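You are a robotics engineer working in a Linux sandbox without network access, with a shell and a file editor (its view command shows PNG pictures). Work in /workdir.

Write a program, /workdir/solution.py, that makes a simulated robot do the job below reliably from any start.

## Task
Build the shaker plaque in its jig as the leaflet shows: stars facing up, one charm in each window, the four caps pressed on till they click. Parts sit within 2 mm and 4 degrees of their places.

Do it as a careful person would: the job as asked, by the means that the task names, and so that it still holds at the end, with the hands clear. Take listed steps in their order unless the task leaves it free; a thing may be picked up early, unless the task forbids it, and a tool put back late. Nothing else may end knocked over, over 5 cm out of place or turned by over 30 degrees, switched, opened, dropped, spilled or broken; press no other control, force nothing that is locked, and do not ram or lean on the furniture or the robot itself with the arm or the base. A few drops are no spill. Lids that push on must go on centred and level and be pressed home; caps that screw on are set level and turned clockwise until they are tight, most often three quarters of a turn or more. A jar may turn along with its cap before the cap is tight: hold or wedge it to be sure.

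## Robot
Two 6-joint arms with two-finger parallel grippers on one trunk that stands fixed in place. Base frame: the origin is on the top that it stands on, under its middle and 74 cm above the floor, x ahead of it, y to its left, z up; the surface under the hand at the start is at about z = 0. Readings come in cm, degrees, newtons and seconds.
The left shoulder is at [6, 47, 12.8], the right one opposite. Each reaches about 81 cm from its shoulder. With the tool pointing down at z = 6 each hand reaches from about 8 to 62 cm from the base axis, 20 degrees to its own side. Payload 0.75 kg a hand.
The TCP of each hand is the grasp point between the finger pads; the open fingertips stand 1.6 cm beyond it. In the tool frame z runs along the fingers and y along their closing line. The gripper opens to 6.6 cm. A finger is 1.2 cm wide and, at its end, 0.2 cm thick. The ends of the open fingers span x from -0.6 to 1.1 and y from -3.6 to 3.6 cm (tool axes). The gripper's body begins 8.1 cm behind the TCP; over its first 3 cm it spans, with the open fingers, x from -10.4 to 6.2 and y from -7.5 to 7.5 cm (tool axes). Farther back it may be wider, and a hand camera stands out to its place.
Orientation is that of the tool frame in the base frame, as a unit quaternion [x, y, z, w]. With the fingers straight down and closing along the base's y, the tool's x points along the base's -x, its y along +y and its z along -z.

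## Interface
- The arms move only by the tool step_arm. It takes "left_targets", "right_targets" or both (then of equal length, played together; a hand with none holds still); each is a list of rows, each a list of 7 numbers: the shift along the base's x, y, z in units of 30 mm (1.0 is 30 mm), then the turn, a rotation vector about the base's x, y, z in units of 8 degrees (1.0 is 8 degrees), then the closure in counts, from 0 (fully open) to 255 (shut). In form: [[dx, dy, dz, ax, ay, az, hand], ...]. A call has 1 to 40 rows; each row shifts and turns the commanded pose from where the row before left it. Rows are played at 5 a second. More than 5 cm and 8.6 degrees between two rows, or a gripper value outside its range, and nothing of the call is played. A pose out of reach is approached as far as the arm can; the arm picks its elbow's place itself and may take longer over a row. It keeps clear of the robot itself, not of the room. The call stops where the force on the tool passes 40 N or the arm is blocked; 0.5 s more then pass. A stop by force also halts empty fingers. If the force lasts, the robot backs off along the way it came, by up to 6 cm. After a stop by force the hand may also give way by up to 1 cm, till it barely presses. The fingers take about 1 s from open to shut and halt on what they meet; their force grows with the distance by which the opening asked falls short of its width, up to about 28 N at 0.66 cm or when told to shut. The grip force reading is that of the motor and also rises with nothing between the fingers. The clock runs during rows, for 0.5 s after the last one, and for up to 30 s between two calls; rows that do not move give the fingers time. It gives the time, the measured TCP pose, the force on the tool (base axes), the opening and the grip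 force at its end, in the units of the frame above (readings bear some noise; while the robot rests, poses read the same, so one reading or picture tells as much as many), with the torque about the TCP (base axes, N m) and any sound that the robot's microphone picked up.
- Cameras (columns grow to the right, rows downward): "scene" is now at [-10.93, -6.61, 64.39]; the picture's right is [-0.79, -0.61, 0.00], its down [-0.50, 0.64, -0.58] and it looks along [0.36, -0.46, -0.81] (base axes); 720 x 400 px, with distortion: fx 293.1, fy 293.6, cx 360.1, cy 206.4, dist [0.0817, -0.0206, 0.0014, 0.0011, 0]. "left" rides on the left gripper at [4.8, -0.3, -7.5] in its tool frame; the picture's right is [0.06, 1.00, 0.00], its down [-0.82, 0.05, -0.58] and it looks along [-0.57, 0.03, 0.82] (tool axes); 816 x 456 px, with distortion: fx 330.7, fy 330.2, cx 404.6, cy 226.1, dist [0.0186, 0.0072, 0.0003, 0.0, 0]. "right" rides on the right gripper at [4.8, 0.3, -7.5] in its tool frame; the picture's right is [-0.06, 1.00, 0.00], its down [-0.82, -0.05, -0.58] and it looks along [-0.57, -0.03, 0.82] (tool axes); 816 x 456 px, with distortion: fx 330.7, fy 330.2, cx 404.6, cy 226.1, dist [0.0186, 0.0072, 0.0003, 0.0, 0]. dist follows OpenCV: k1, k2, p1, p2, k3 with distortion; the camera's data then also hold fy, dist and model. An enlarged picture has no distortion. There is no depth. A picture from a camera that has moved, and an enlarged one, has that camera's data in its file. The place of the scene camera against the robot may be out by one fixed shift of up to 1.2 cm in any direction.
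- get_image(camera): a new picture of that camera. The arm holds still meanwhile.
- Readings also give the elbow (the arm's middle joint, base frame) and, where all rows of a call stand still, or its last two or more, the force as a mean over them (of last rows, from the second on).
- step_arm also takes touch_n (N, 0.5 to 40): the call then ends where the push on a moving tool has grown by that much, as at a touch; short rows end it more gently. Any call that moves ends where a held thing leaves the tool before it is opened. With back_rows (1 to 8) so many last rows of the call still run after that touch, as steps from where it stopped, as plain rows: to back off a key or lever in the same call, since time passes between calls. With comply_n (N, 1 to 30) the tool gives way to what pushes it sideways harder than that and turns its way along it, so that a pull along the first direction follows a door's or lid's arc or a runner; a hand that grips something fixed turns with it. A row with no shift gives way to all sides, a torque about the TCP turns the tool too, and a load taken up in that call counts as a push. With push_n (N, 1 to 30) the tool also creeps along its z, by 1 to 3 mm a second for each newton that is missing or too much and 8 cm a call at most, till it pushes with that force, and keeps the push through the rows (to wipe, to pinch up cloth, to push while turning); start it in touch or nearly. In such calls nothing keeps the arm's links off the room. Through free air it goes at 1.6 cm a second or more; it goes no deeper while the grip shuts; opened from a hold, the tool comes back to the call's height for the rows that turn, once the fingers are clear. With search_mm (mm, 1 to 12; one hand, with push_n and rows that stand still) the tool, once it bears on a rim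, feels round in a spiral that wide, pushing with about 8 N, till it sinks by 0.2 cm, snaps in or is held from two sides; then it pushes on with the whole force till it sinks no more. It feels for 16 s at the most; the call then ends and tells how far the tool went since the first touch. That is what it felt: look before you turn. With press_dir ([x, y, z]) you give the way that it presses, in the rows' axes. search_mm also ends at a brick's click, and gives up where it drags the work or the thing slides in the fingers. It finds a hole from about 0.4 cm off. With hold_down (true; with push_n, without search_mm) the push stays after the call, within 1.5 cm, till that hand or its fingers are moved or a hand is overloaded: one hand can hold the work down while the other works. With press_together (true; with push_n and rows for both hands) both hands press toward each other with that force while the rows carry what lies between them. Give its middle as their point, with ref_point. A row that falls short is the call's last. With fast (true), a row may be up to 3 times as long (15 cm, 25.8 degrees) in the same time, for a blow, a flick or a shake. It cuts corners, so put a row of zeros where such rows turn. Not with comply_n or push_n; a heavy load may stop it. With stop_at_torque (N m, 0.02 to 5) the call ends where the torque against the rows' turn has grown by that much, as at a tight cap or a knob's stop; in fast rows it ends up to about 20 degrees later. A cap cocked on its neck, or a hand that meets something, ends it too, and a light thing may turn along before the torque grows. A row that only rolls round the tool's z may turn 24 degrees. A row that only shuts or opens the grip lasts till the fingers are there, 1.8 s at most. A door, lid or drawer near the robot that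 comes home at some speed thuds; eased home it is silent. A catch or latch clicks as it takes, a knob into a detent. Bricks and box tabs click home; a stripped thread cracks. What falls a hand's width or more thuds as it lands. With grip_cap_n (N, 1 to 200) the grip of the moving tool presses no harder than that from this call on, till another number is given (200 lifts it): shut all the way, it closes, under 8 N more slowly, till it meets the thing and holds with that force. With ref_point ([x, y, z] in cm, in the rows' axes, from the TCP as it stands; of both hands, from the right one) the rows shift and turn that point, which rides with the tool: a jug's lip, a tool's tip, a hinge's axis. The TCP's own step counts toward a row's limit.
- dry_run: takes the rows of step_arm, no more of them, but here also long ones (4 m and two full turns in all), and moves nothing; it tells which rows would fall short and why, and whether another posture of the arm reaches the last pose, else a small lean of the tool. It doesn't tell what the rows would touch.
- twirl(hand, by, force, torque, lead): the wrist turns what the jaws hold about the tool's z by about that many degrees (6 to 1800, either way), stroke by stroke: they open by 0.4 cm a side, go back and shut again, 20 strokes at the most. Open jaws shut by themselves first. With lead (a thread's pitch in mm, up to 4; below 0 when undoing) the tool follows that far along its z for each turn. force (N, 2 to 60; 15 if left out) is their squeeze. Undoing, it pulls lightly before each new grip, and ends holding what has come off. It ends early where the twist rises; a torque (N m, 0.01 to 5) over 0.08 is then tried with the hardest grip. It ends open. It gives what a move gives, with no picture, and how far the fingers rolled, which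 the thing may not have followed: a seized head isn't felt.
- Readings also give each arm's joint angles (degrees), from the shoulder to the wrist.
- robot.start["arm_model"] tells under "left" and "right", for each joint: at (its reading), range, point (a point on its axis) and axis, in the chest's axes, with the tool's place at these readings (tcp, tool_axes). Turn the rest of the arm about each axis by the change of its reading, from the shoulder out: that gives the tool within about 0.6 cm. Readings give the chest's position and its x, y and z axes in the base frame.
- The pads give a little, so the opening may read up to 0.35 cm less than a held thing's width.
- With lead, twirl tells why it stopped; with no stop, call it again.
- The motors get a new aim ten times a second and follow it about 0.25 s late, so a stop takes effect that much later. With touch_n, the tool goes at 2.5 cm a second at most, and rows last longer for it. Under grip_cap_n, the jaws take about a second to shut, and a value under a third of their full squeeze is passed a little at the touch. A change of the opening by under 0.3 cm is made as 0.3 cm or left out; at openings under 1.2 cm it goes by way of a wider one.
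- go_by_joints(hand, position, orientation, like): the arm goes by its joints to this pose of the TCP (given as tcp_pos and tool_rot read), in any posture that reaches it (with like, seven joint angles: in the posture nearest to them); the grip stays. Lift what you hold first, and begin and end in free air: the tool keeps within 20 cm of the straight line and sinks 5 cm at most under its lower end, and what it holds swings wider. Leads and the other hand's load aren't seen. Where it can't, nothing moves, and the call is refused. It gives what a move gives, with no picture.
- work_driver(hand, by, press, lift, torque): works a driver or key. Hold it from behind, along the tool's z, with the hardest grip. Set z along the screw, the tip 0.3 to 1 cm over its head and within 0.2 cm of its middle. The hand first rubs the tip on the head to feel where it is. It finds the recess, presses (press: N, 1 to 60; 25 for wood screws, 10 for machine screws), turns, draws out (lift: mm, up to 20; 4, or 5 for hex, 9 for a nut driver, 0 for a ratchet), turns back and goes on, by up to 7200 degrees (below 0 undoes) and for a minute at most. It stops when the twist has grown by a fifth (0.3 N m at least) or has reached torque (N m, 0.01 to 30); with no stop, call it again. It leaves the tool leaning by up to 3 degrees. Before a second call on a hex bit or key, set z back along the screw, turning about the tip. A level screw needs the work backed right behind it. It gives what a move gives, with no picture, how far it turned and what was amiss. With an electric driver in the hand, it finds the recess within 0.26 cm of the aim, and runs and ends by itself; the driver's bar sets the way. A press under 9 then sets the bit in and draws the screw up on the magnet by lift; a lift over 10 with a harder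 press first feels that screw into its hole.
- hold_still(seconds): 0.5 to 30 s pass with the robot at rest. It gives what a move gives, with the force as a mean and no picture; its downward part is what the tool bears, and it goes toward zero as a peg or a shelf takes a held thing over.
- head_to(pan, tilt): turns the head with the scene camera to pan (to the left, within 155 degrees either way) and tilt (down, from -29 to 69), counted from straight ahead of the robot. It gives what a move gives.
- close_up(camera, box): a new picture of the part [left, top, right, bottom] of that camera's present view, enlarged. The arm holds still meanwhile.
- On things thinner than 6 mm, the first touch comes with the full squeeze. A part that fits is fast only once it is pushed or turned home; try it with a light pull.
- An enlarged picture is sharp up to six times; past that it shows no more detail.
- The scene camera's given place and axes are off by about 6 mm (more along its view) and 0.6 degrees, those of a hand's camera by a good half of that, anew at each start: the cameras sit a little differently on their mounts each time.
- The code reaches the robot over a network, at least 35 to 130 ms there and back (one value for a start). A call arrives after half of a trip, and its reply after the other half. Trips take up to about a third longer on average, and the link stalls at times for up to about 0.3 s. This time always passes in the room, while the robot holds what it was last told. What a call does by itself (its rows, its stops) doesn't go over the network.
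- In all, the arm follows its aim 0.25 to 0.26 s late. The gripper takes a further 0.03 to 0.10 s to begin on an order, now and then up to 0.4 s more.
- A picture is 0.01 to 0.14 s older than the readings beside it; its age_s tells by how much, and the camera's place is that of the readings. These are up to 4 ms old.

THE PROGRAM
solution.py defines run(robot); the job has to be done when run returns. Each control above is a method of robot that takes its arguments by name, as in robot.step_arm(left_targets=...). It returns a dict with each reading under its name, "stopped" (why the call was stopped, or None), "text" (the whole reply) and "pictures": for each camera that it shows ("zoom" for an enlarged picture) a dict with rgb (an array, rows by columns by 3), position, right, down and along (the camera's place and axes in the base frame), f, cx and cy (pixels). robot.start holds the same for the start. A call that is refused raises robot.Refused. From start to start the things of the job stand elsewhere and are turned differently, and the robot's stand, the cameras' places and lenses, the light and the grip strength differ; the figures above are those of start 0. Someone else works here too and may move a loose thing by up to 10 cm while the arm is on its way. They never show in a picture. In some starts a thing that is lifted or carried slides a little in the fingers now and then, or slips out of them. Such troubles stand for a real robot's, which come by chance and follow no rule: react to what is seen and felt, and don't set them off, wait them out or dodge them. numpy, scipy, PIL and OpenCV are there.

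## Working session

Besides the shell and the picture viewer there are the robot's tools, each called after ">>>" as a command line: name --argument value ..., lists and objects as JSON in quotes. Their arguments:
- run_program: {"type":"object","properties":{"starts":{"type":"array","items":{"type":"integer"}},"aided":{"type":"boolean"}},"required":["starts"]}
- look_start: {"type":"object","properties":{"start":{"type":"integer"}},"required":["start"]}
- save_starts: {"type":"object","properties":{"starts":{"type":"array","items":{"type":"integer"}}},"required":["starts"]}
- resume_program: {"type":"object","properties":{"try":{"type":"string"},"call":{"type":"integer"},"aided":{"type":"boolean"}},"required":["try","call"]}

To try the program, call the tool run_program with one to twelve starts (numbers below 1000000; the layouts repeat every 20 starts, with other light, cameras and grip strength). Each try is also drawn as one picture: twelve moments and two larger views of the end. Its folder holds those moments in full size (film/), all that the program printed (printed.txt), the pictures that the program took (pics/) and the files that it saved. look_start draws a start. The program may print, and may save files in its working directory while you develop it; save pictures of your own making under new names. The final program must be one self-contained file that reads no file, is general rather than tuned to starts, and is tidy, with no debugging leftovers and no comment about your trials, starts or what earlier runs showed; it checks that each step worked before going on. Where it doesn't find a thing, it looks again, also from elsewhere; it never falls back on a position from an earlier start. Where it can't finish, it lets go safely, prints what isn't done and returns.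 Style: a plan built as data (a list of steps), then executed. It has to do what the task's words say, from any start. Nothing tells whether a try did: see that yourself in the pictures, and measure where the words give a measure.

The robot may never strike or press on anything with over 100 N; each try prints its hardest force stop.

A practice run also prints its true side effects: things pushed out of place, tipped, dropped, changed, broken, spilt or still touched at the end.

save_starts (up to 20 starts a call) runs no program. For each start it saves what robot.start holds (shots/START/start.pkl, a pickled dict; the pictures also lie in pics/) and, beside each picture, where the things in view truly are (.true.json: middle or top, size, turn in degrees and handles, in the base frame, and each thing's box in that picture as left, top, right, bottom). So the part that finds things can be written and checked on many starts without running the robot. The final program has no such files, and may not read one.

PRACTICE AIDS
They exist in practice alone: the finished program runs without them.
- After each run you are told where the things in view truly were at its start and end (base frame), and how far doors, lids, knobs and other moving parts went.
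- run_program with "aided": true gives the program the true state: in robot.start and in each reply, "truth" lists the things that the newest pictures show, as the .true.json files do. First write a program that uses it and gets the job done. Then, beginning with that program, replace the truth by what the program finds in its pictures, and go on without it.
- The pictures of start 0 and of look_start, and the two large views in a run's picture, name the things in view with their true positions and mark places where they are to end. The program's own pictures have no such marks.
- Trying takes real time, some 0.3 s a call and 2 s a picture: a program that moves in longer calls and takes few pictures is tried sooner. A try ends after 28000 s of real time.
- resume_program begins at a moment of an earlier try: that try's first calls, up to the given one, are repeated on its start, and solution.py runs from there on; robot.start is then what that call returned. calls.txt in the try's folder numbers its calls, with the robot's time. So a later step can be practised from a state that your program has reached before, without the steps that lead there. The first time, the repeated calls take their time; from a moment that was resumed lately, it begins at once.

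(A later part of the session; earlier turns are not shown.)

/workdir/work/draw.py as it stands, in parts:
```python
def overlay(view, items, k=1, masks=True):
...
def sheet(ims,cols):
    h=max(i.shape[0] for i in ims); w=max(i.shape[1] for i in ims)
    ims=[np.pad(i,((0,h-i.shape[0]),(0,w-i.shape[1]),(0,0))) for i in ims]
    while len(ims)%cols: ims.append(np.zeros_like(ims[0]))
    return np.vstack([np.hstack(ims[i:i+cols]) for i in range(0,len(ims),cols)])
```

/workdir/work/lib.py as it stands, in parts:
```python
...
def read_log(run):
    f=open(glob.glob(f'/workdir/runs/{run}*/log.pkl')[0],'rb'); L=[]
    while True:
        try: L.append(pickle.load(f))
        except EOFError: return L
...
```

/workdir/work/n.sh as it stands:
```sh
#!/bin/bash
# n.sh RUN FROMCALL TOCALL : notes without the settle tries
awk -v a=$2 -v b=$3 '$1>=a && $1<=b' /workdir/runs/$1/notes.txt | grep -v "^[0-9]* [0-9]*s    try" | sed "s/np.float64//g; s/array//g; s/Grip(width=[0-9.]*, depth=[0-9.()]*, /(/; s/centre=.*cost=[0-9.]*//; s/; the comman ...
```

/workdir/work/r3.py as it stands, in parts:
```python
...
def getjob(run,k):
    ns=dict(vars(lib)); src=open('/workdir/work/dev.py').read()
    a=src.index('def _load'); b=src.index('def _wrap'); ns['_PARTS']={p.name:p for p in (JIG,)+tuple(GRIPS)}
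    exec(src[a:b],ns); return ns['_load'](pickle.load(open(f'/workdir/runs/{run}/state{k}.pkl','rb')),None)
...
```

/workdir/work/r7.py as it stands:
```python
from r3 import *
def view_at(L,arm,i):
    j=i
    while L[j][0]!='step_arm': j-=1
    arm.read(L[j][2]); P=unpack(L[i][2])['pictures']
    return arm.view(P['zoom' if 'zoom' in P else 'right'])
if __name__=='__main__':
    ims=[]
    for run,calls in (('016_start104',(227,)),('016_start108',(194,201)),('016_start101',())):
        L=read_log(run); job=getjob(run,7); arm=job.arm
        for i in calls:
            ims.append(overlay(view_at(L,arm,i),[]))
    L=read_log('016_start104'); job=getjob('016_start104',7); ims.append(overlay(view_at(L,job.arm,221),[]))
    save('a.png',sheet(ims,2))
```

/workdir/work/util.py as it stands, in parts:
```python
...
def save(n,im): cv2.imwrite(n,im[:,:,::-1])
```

```bash
cd /workdir; a=$(grep "SETBACK" runs/023_start42/notes.txt | head -1 | cut -d' ' -f1); work/n.sh 023_start42 $((a-22)) $((a+100)) 150 | head -70
```

```text
206 318s grip 90.00 0.00 5.00 cost 45.00 clash 0
208 322s measure clear pane 0.47 [0.82] 3 [ 30.31 -44.57 1.54] 90.13 1.13
208 322s truth (([ 29.9, -43.7, 1.6]), {'tilt': 0})
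209 322s grip 90.13 0.00 5.00 cost 45.13 clash 0
211 326s measure clear pane 0.50 [0.9] 2 [ 30.3 -44.67 1.41] 90.02 0.15
211 326s laid [ 2.08 -20.71 -1.88 -0.04 -0. -0.2 ]
212 326s grip 90.02 0.00 5.00 cost 45.02 clash 0
218 343s at grip [ 0.02 -0.01 -0.02 0.06 -0.08 -0.31] [-1.2 -0.6 0.7]
219 345s shut 4.88 32.60 [ 0.02 0.04 -0.02 -0.09 -0.07 -0.23]
224 352s in hand clear pane [0.87] [-0.03 0. -0.08 0.85 -0.67 -0.22] 4.88
228 366s STOPPED stopped in row 14 (right hand): the held thing left the tool
228 366s SETBACK the arm stopped: stopped in row 14 (right hand): the held thing left the tool
229 367s set down [ 30.33 -44.63 1.27] 90.00 1.12 0.00
238 391s ===== 9 lay clear pane t 391.10
242 394s posts [0.88 0.55] [ 0.02 -0. 0.01 -0.06 0.04 -0.09 -0.02 0.09 -0.22]
243 394s grip 90.02 0.00 5.00 cost 45.02 clash 0
245 398s measure clear pane 0.16 [0.47] 55 [ 33.85 -44.56 2.22] 89.99 19.31
245 398s truth (([ 28.1, -23.1, 3.8]), {'tilt': 10})
247 405s spot clear pane [(0.28, [29.2, -22.0], 90)]
254 408s spot clear pane [(0.31, [29.8, -23.8], 93)]
255 408s grip 93.00 0.00 5.00 cost 48.00 clash 1.85
257 414s measure clear pane 0.36 [0.84] 119 [ 28.37 -23.93 3.4 ] 90.05 9.00
257 414s truth (([ 28.1, -23.1, 3.8]), {'tilt': 10})
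258 414s grip 90.05 0.00 5.00 cost 45.05 clash 0
260 419s measure clear pane 0.49 [0.84] 1 [ 28.34 -23.93 3.4 ] 90.02 9.02
260 419s truth (([ 28.1, -23.1, 3.8]), {'tilt': 10})
260 419s laid [-0.01 0.07 0.09 -0.43 8.95 0.3 ]
261 419s grip 89.95 9.02 5.00 cost 327.33 clash 0.25
266 433s at grip [-0.11 -0.01 0.04 -0.11 -0.11 -0.08] [-1. -0.2 1. ]
267 436s shut 4.91 32.10 [-0.12 -0.01 -0.06 -0.18 0.13 0.08]
272 440s in hand clear pane [0.78] [-0. 0.01 0.02 2.42 0.43 0.17] 4.91
276 448s in hand clear pane [0.9] [ 0.03 0.04 0.12 -0.64 0.15 0.26] 4.91
278 452s entered 0.27 [ 0.03 0.08 -0.08 -0.92 0.49 0.16] [-1. -0.2 10.3]
281 454s in hand clear pane [0.82] [-0.01 0.01 0.1 -0.08 1.56 -0.15] 4.91
281 454s down [0.12 0.15 1.15 0.2 1.44 0.2 ] [-3.6 -5.2 20.1]
281 454s SETBACK the clear pane did not slide down the posts
282 455s set down [ 28.34 -24.01 4.38] 89.75 2.76 0.00
288 468s SETBACK something is in the way of the hand
290 471s ===== 9 lay clear pane t 470.80
294 473s posts [0.63 0.39] [ 0.01 -0.02 0.01 -0.04 0.08 0.03 0.02 0.02 -0.13]
295 473s grip 90.02 0.00 5.00 cost 45.02 clash 0
297 475s measure clear pane 0.47 [0.66] 3 [ 29.21 -23.75 5.15] 90.41 2.24
297 475s truth (([ 28.9, -23.1, 6.1]), {'tilt': 11})
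297 475s laid [ 0.87 0.25 1.84 0.18 -2.29 0.72]
298 475s grip 90.40 2.24 5.00 cost 54.37 clash 0
303 491s at grip [-0.03 -0.18 -0.01 -0.01 0.02 -0.06] [-0.4 -0.9 -0.4]
304 493s shut 4.95 33.00 [-0.06 -0.16 -0.08 -0.02 0.33 0.18]
309 496s in hand clear pane [0.52] [ 0.01 0.15 -0.05 4.47 -0.27 1.54] 4.95
314 508s in hand clear pane [0.59] [-0.03 0.51 0.17 3.01 0.72 -0.62] 4.95
315 513s SETBACK something is in the way of the hand
316 514s set down [ 29.23 -24.62 4.37] 89.68 7.47 0.00
325 534s ===== 9 lay clear pane t 533.50
```

```bash
cd /workdir && a=$(grep "=====" runs/023_start56/notes.txt | grep cap_post | head -1 | cut -d' ' -f1); work/n.sh 023_start56 $a 600 120 | grep "press\|SOUND\|cap [0-9] \|=====\|entered"; for r in 41 51; do a=$(grep "SETBACK" runs/023_start$r/notes.txt | head -1 | cut -d' ' -f1); echo $r; work/n.sh 023_start$r $((a-8)) $((a+14)) 130; done
```

```text
271 437s ===== 11 cap_post 0 t 437.20
305 502s entered 0.03 [-0.06 -0.14 -0.32 -0.32 0.34 -0.07] [-0.8 -0.1 1.5] (([ 26.3, -16.4, 4.9]), {'tilt': 0})
308 504s press 5 [ 26.09 -16.62 4.19] [0.6 0. 6.7] 0
309 505s press 10 [ 26.09 -16.62 4.17] [-0.9 0.3 11.5] 0
311 509s SOUND snap
315 514s cap 1 (([ 26.3, -16.4, 4.8]), {'tilt': 0})
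315 514s ===== 12 cap_post 1 t 513.60
341 551s entered -0.01 [-0.08 -0.1 -0.36 -0.01 0.2 0.16] [-0.4 -0.2 -0.2] (([ 29.4, -16.4, 4.9]), {'tilt': 0})
344 552s press 5 [ 29.23 -16.74 4.28] [1.7 2.3 4.3] 1
345 554s press 10 [ 29.23 -16.75 4.26] [-0.7 0.7 10.7] 1
357 577s press 8 [ 29.26 -16.67 5.46] [-0.2 0.2 11.9] 1
358 578s press 14 [ 29.26 -16.68 5.45] [ 0. 1.3 17.5] 1
359 579s press 19 [ 29.26 -16.68 5.44] [ 0.1 0. 21.7] 1
360 581s SOUND snap
360 581s press 23 [ 29.29 -16.65 5.34] [ 2.2 1.8 27.7] 2
363 586s cap 1 (([ 29.4, -16.4, 4.7]), {'tilt': 0})
363 586s ===== 13 cap_post 2 t 586.10
397 659s entered -0.06 [-0.1 -0. -0.41 -0.06 0.12 -0.01] [0.9 1.3 4.3] (([ 26.2, -30.2, 4.8]), {'tilt': 0})
400 660s press 5 [ 25.97 -30.4 4.32] [2.3 2. 7.8] 2
401 662s press 10 [ 25.97 -30.4 4.3 ] [ 1.1 0.7 13.3] 2
403 666s SOUND snap
407 670s cap 1 (([ 26.2, -30.2, 4.8]), {'tilt': 0})
407 670s ===== 14 cap_post 3 t 670.00
434 713s entered -0.02 [-0.04 -0.08 -0.37 -0.27 0.54 0.04] [2.3 1.2 3.3] (([ 29.4, -30.2, 4.9]), {'tilt': 0})
437 714s press 5 [ 29.26 -30.5 4.37] [3. 2.6 7. ] 3
438 716s press 10 [ 29.26 -30.5 4.35] [ 3.3 0.4 13.3] 3
450 740s press 8 [ 29.27 -30.44 5.44] [-0.3 -0.7 10.4] 3
451 741s press 14 [ 29.26 -30.44 5.43] [ 0.2 0.5 17.8] 3
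452 742s press 19 [ 29.25 -30.45 5.42] [ 1.8 0.3 19.2] 3
453 744s SOUND snap
453 744s press 23 [ 29.25 -30.43 5.33] [ 3.2 1.2 22.1] 4
456 749s cap 1 (([ 29.4, -30.2, 4.7]), {'tilt': 0})
41
95 153s measure spacer frame 0.13 [0.96] 2 [ 28.74 -22.89 2.25] -90.28 0.31
95 153s laid [-0.03 0.01 -0.05 0.11 0.09 -0.33]
95 153s tint 0.008143187
95 153s ===== 5 put_in star charm t 153.00
96 153s grip 52.00 10.00 2.25 cost 44.23 clash 0
99 157s measure star charm 0.92 [0.98] 2 [46.09 -2.35 -0.03] 14.90 0.09
100 157s grip 50.90 10.00 2.25 cost 42.82 clash 0
102 160s truth (([38.7, -7.3, 0.5]), {'tilt': 0})
102 160s SETBACK the star charm is not where it should be
105 164s ===== 5 put_in star charm t 164.20
106 164s grip 50.90 10.00 2.25 cost 42.82 clash 0
108 166s truth (([38.7, -7.3, 0.5]), {'tilt': 0})
110 168s spot star charm [(0.73, [39.2, -7.4], 8)]
111 168s grip 44.00 0.00 2.25 cost 6.00 clash 0
114 171s measure star charm 0.93 [0.99] 2 [39.43 -6.93 0.01] 11.15 0.10
115 171s grip 47.15 0.00 2.25 cost 3.01 clash 0
51
236 364s entered 0.01 [-0.02 0.01 -0.34 -0.39 0.35 0.14] [-0.5 -1.1 1.8]
239 366s in hand clear pane [0.82] [ 0. 0.01 -0. -0.02 -0.06 0.01] 4.88
239 366s down [ 0.07 0.09 0.42 0.14 0.02 -0.03] [ 0.4 -0.3 2. ]
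244 374s measure clear pane 0.48 [0.85] 37 [ 28.41 -23.87 3.11] 90.02 5.68
244 374s truth (([ 27.9, -23.1, 3.5]), {'tilt': 0})
244 374s laid [-0.03 0.06 -0.19 0.26 5.71 -0.01]
244 374s SETBACK the clear pane does not lie flat
246 379s ===== 9 lay clear pane t 379.40
250 381s posts [0.98 0.82] [-0.03 -0.01 -0. 0.04 0.04 0.02 -0.05 -0.04 0.02]
251 381s grip 90.02 0.00 5.00 cost 45.02 clash 0.14
253 383s measure clear pane 0.48 [0.84] 2 [ 28.38 -23.87 3.02] 89.97 0.06
253 383s laid [-0.06 0.04 -0.28 -0.04 0.04 -0.06]
253 383s tint -0.05004263
253 383s ===== 10 lay teal front frame t 383.10
257 385s posts [0.98 0.82] [-0.02 0.01 0.03 0.04 0.13 -0.04 -0.06 -0.04 0.03]
258 385s grip 90.00 0.00 5.00 cost 45.00 clash 0
```

```bash
cd /workdir/work && cat > q2.py <<'EOF'
from r7 import *
run='023_start42'; L=read_log(run); job=getjob(run,9); arm=job.arm
last={}
for i in range(219,300):
    n,k,r=L[i]; tr=r.get('truth')
    if tr:
        tr=tr['things'] if isinstance(tr,dict) else tr
        out=[]
        for t in tr:
            if any(w in t['name'] for w in('charm','starry','spacer','plaque back','pane')):
                c=(tuple(t['centre']),t.get('tilt'))
                if last.get(t['name'])!=c: out.append((t['name'].split()[1],c)); last[t['name']]=c
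        if out: print(i,n,r.get('right_gripper_width'),out)
for i in (228,229,230,231): print(i,L[i][0],L[i][2]['right_gripper_width'],L[i][2]['right_grasp_force'],L[i][2]['right_tcp_pos'],L[i][2].get('heard'))
ims=[]
for i in (240,260,270,279):
    ims.append(cv2.resize(overlay(view_at(L,arm,i),[],masks=False),(612,342),interpolation=cv2.INTER_AREA))
save('a.png',sheet(ims,2))
L=read_log('023_start56'); print(L[311][1], L[311][2]['text'][:600])
EOF
python q2.py | cut -c1-260
```

```text
219 step_arm 4.88 [('backing', ((28.0, -23.2, 2.2), 0)), ('spacer', ((27.9, -23.2, 2.8), 0)), ('pane', ((29.9, -43.7, 1.6), 0)), ('star', ((27.8, -19.1, 2.8), 0)), ('heart', ((28.0, -23.1, 2.8), 0)), ('disc', ((28.0, -27.1, 2.8), 0)), ('back', ((27.9, -23.2, 2
220 step_arm 4.88 [('pane', ((29.7, -43.8, 5.7), 1))]
222 step_arm 4.88 [('pane', ((27.8, -23.4, 6.0), 1))]
223 get_image None [('pane', ((27.9, -23.4, 6.0), 1))]
225 step_arm 4.88 [('pane', ((28.0, -23.1, 6.1), 0))]
226 step_arm 4.88 [('pane', ((28.1, -23.1, 5.4), 0))]
228 step_arm 0.9 [('backing', ((28.4, -23.2, 2.9), 21)), ('spacer', ((28.6, -23.1, 3.5), 21)), ('pane', ((28.9, -23.1, 4.2), 21)), ('star', ((28.8, -19.0, 3.4), 21)), ('heart', ((29.1, -23.1, 3.3), 21)), ('disc', ((29.0, -27.1, 3.3), 21)), ('back', ((28.5, -23
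229 step_arm 0.82 [('backing', ((28.4, -23.2, 3.0), 23)), ('spacer', ((28.7, -23.1, 3.6), 23)), ('pane', ((29.0, -23.1, 4.2), 23)), ('star', ((28.9, -19.0, 3.4), 23)), ('heart', ((29.2, -23.1, 3.3), 23)), ('disc', ((29.1, -27.1, 3.3), 23)), ('back', ((28.6, -2
230 step_arm 0.0 [('backing', ((27.9, -23.2, 2.5), 10)), ('spacer', ((28.0, -23.1, 3.2), 10)), ('pane', ((28.1, -23.1, 3.8), 10)), ('star', ((28.0, -19.0, 3.1), 10)), ('heart', ((28.4, -23.1, 3.1), 10)), ('disc', ((28.1, -27.1, 3.1), 10)), ('back', ((27.9, -23
267 step_arm 4.91 [('spacer', ((27.9, -23.1, 3.2), 10)), ('pane', ((28.0, -23.1, 3.8), 10)), ('heart', ((28.4, -23.1, 3.0), 10))]
268 step_arm 4.91 [('backing', ((27.4, -23.3, 2.6), 11)), ('spacer', ((27.8, -23.3, 5.6), 11)), ('pane', ((27.9, -23.3, 6.2), 11)), ('star', ((27.6, -19.2, 3.1), 11)), ('heart', ((27.9, -23.2, 3.1), 11)), ('disc', ((27.7, -27.2, 3.1), 11)), ('back', ((27.4, -2
270 step_arm 4.91 [('backing', ((27.5, -23.3, 2.6), 11)), ('spacer', ((27.9, -23.2, 5.2), 1)), ('pane', ((27.9, -23.2, 5.8), 1)), ('star', ((27.8, -19.1, 3.1), 11)), ('heart', ((28.1, -23.1, 3.1), 11)), ('disc', ((27.9, -27.2, 3.1), 11)), ('back', ((27.6, -23.
273 step_arm 4.91 [('backing', ((27.7, -23.3, 2.6), 10)), ('spacer', ((28.1, -23.1, 5.7), 1)), ('pane', ((28.1, -23.1, 6.3), 1)), ('star', ((28.1, -19.3, 3.1), 10)), ('heart', ((28.5, -23.3, 3.0), 10)), ('disc', ((28.0, -27.2, 3.1), 10)), ('back', ((27.7, -23.
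274 step_arm 4.91 [('backing', ((27.9, -23.3, 2.5), 9)), ('spacer', ((28.1, -23.1, 4.9), 1)), ('pane', ((28.1, -23.1, 5.5), 1)), ('star', ((28.3, -19.3, 3.1), 9)), ('heart', ((28.7, -23.3, 3.0), 9)), ('disc', ((28.2, -27.2, 3.1), 9)), ('back', ((27.9, -23.2, 3
277 step_arm 4.91 [('backing', ((27.9, -23.3, 2.6), 8)), ('spacer', ((28.0, -23.2, 4.3), 1)), ('pane', ((28.1, -23.1, 4.9), 1)), ('star', ((28.3, -19.3, 3.1), 8)), ('heart', ((28.7, -23.3, 3.1), 8)), ('disc', ((28.2, -27.2, 3.2), 8)), ('back', ((27.9, -23.2, 3
278 step_arm 4.91 [('spacer', ((28.0, -23.2, 4.2), 1)), ('pane', ((28.1, -23.1, 4.8), 1)), ('disc', ((28.2, -27.2, 3.1), 8))]
279 step_arm 4.91 [('backing', ((27.9, -23.3, 2.5), 9)), ('spacer', ((28.1, -23.1, 4.1), 2)), ('pane', ((28.2, -23.1, 4.7), 2)), ('star', ((28.3, -19.3, 3.1), 9)), ('heart', ((28.8, -23.3, 3.0), 9)), ('disc', ((28.3, -27.2, 3.1), 9)), ('back', ((28.0, -23.2, 3
280 get_image None [('backing', ((28.0, -23.3, 2.5), 9))]
282 step_arm 4.91 [('spacer', ((28.2, -23.1, 4.0), 2)), ('star', ((28.4, -19.3, 3.1), 9)), ('disc', ((28.4, -27.2, 3.1), 9))]
283 step_arm 4.91 [('backing', ((27.4, -23.4, 2.6), 11)), ('spacer', ((27.7, -23.4, 6.9), 4)), ('pane', ((27.7, -23.4, 7.5), 3)), ('star', ((28.0, -19.6, 3.1), 11)), ('heart', ((28.4, -23.4, 3.0), 11)), ('disc', ((27.9, -27.2, 3.1), 11)), ('back', ((27.5, -23.
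284 step_arm 4.91 [('spacer', ((28.1, -23.2, 6.2), 1)), ('pane', ((28.1, -23.1, 6.9), 1))]
285 step_arm 4.91 [('spacer', ((28.2, -23.2, 6.0), 0)), ('pane', ((28.2, -23.1, 6.6), 0)), ('star', ((28.0, -19.5, 3.1), 11))]
286 step_arm 6.59 [('backing', ((27.5, -23.3, 2.6), 11)), ('spacer', ((28.9, -23.1, 5.5), 11)), ('pane', ((28.9, -23.1, 6.1), 11)), ('disc', ((28.0, -27.2, 3.1), 11))]
228 step_arm 0.9 33.1 [27.24, -23.18, 6.49] None
229 step_arm 0.82 32.7 [27.27, -23.18, 6.64] None
230 step_arm 0.0 18.0 [27.63, -23.23, 8.87] None
231 step_arm 0.0 18.1 [30.77, -43.33, 5.37] NoneTraceback (most recent call last):
  File "/workdir/work/q2.py", line 17, in <module>
    ims.append(cv2.resize(overlay(view_at(L,arm,i),[],masks=False),(612,342),interpolation=cv2.INTER_AREA))
                                  ~~~~~~~^^^^^^^^^
  File "/workdir/work/r7.py", line 6, in view_at
    return arm.view(P['zoom' if 'zoom' in P else 'right'])
                    ~^^^^^^^^^^^^^^^^^^^^^^^^^^^^^^^^^^^^
KeyError: 'right'
```

View /workdir/work/a.png

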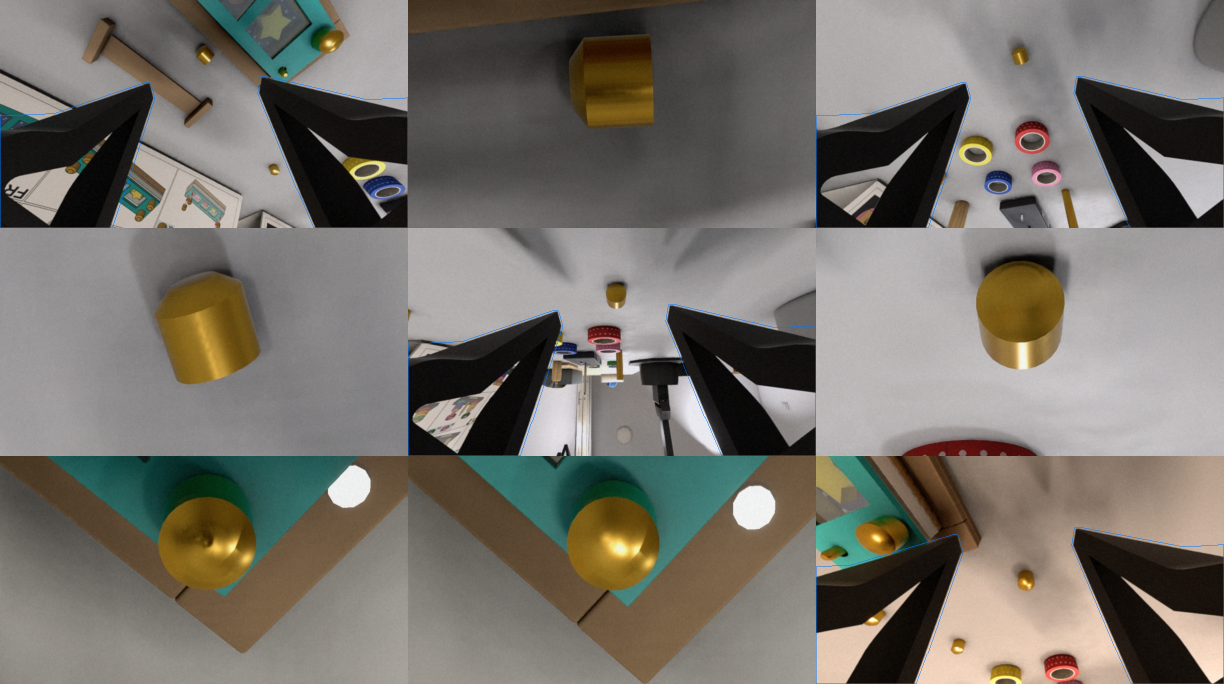

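```bash
cd /workdir && work/n.sh 023_start47 0 600 120 | grep -A3 -B2 "STOPPED" | grep -v "SETBACK\|grip" | head -40; cd work; cat > q12.py <<'EOF'
import re,glob,numpy as np
R={}
for f in sorted(glob.glob('../runs/01[6-9]_*/notes.txt')+glob.glob('../runs/02[23]*/notes.txt')):
    for l in open(f):
        if '=====' in l: name=l.split()[5]
        m=re.match(r'(\d+) \d+s laid \[(.*?)\]',l)
        if m:
            g=np.array(m[2].split(),float)
            if np.abs(g[:2]).max()<0.5: R.setdefault(name,[]).append((g[2]+8*np.radians(abs(g[3]))+2.5*np.radians(abs(g[4])),f.split('/')[2]))
for n,v in R.items(): v.sort(); print(n,len(v),[round(x[0],2) for x in v[:2]],[(round(x[0],2),x[1]) for x in v[-4:]])
EOF
python q12.py | sed 's/np.float64//g'
```

```text
76 136s shut 4.68 32.20 [-0.09 -0.02 0.08 0.01 -0.12 0.14]
79 140s STOPPED stopped in row 5 (right hand): the held thing left the tool
82 144s ===== 4 lay spacer frame t 144.40
86 147s posts [0.99 0.9 ] [-0.02 0.04 0.02 0.09 -0.07 0. -0.04 -0.02 -0.01]
--
227 372s shut 2.16 33.00 [ 0. -0.05 -0.14 -0.49 0.19 0.1 ]
230 377s STOPPED stopped in row 8 (right hand): the held thing left the tool
233 382s ===== 7 put_in disc charm t 382.40
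--
299 472s shut 4.89 32.30 [ 0. -0.08 -0.03 0.09 -0.09 0.27]
300 474s STOPPED stopped in row 7 (right hand): the held thing left the tool
303 480s ===== 9 lay clear pane t 479.80
307 483s posts [0.96 0.85] [ 0.02 -0.01 0. -0. -0.09 -0.04 -0.05 0.04 0.11]
--
329 521s in hand clear pane [0.83] [-0.02 -0.02 -0.08 0.73 0. -0.18] 4.89
330 524s entered -0.06 [-0.06 -0.03 -0.41 0.23 0.27 -0.07] [-1.4 -0.3 1.4]
331 524s STOPPED stopped in row 1 (right hand): the held thing left the tool
334 530s ===== 9 lay clear pane t 529.70
338 532s posts [0.97 0.84] [ 0. 0.01 0.02 0.01 -0.09 -0.02 -0.06 0.05 0.08]
starry 37 [(-0.03), (-0.03)] [((0.07), '019_start1012'), ((0.08), '022_start1012'), ((2.88), '017_start1014'), ((3.85), '017_start1014')]
spacer 35 [(-0.08), (-0.07)] [((-0.02), '017_start1014'), ((-0.0), '023_start53'), ((-0.0), '022_start1007'), ((0.0), '018_start1005')]
clear 30 [(-0.33), (-0.33)] [((-0.18), '022_start1006'), ((-0.04), '023_start44'), ((0.1), '023_start51'), ((0.54), '023_start42')]
teal 28 [(-0.06), (-0.05)] [((0.0), '023_start56'), ((0.01), '023_start51'), ((0.01), '023_start55'), ((0.02), '017_start1014')]
```

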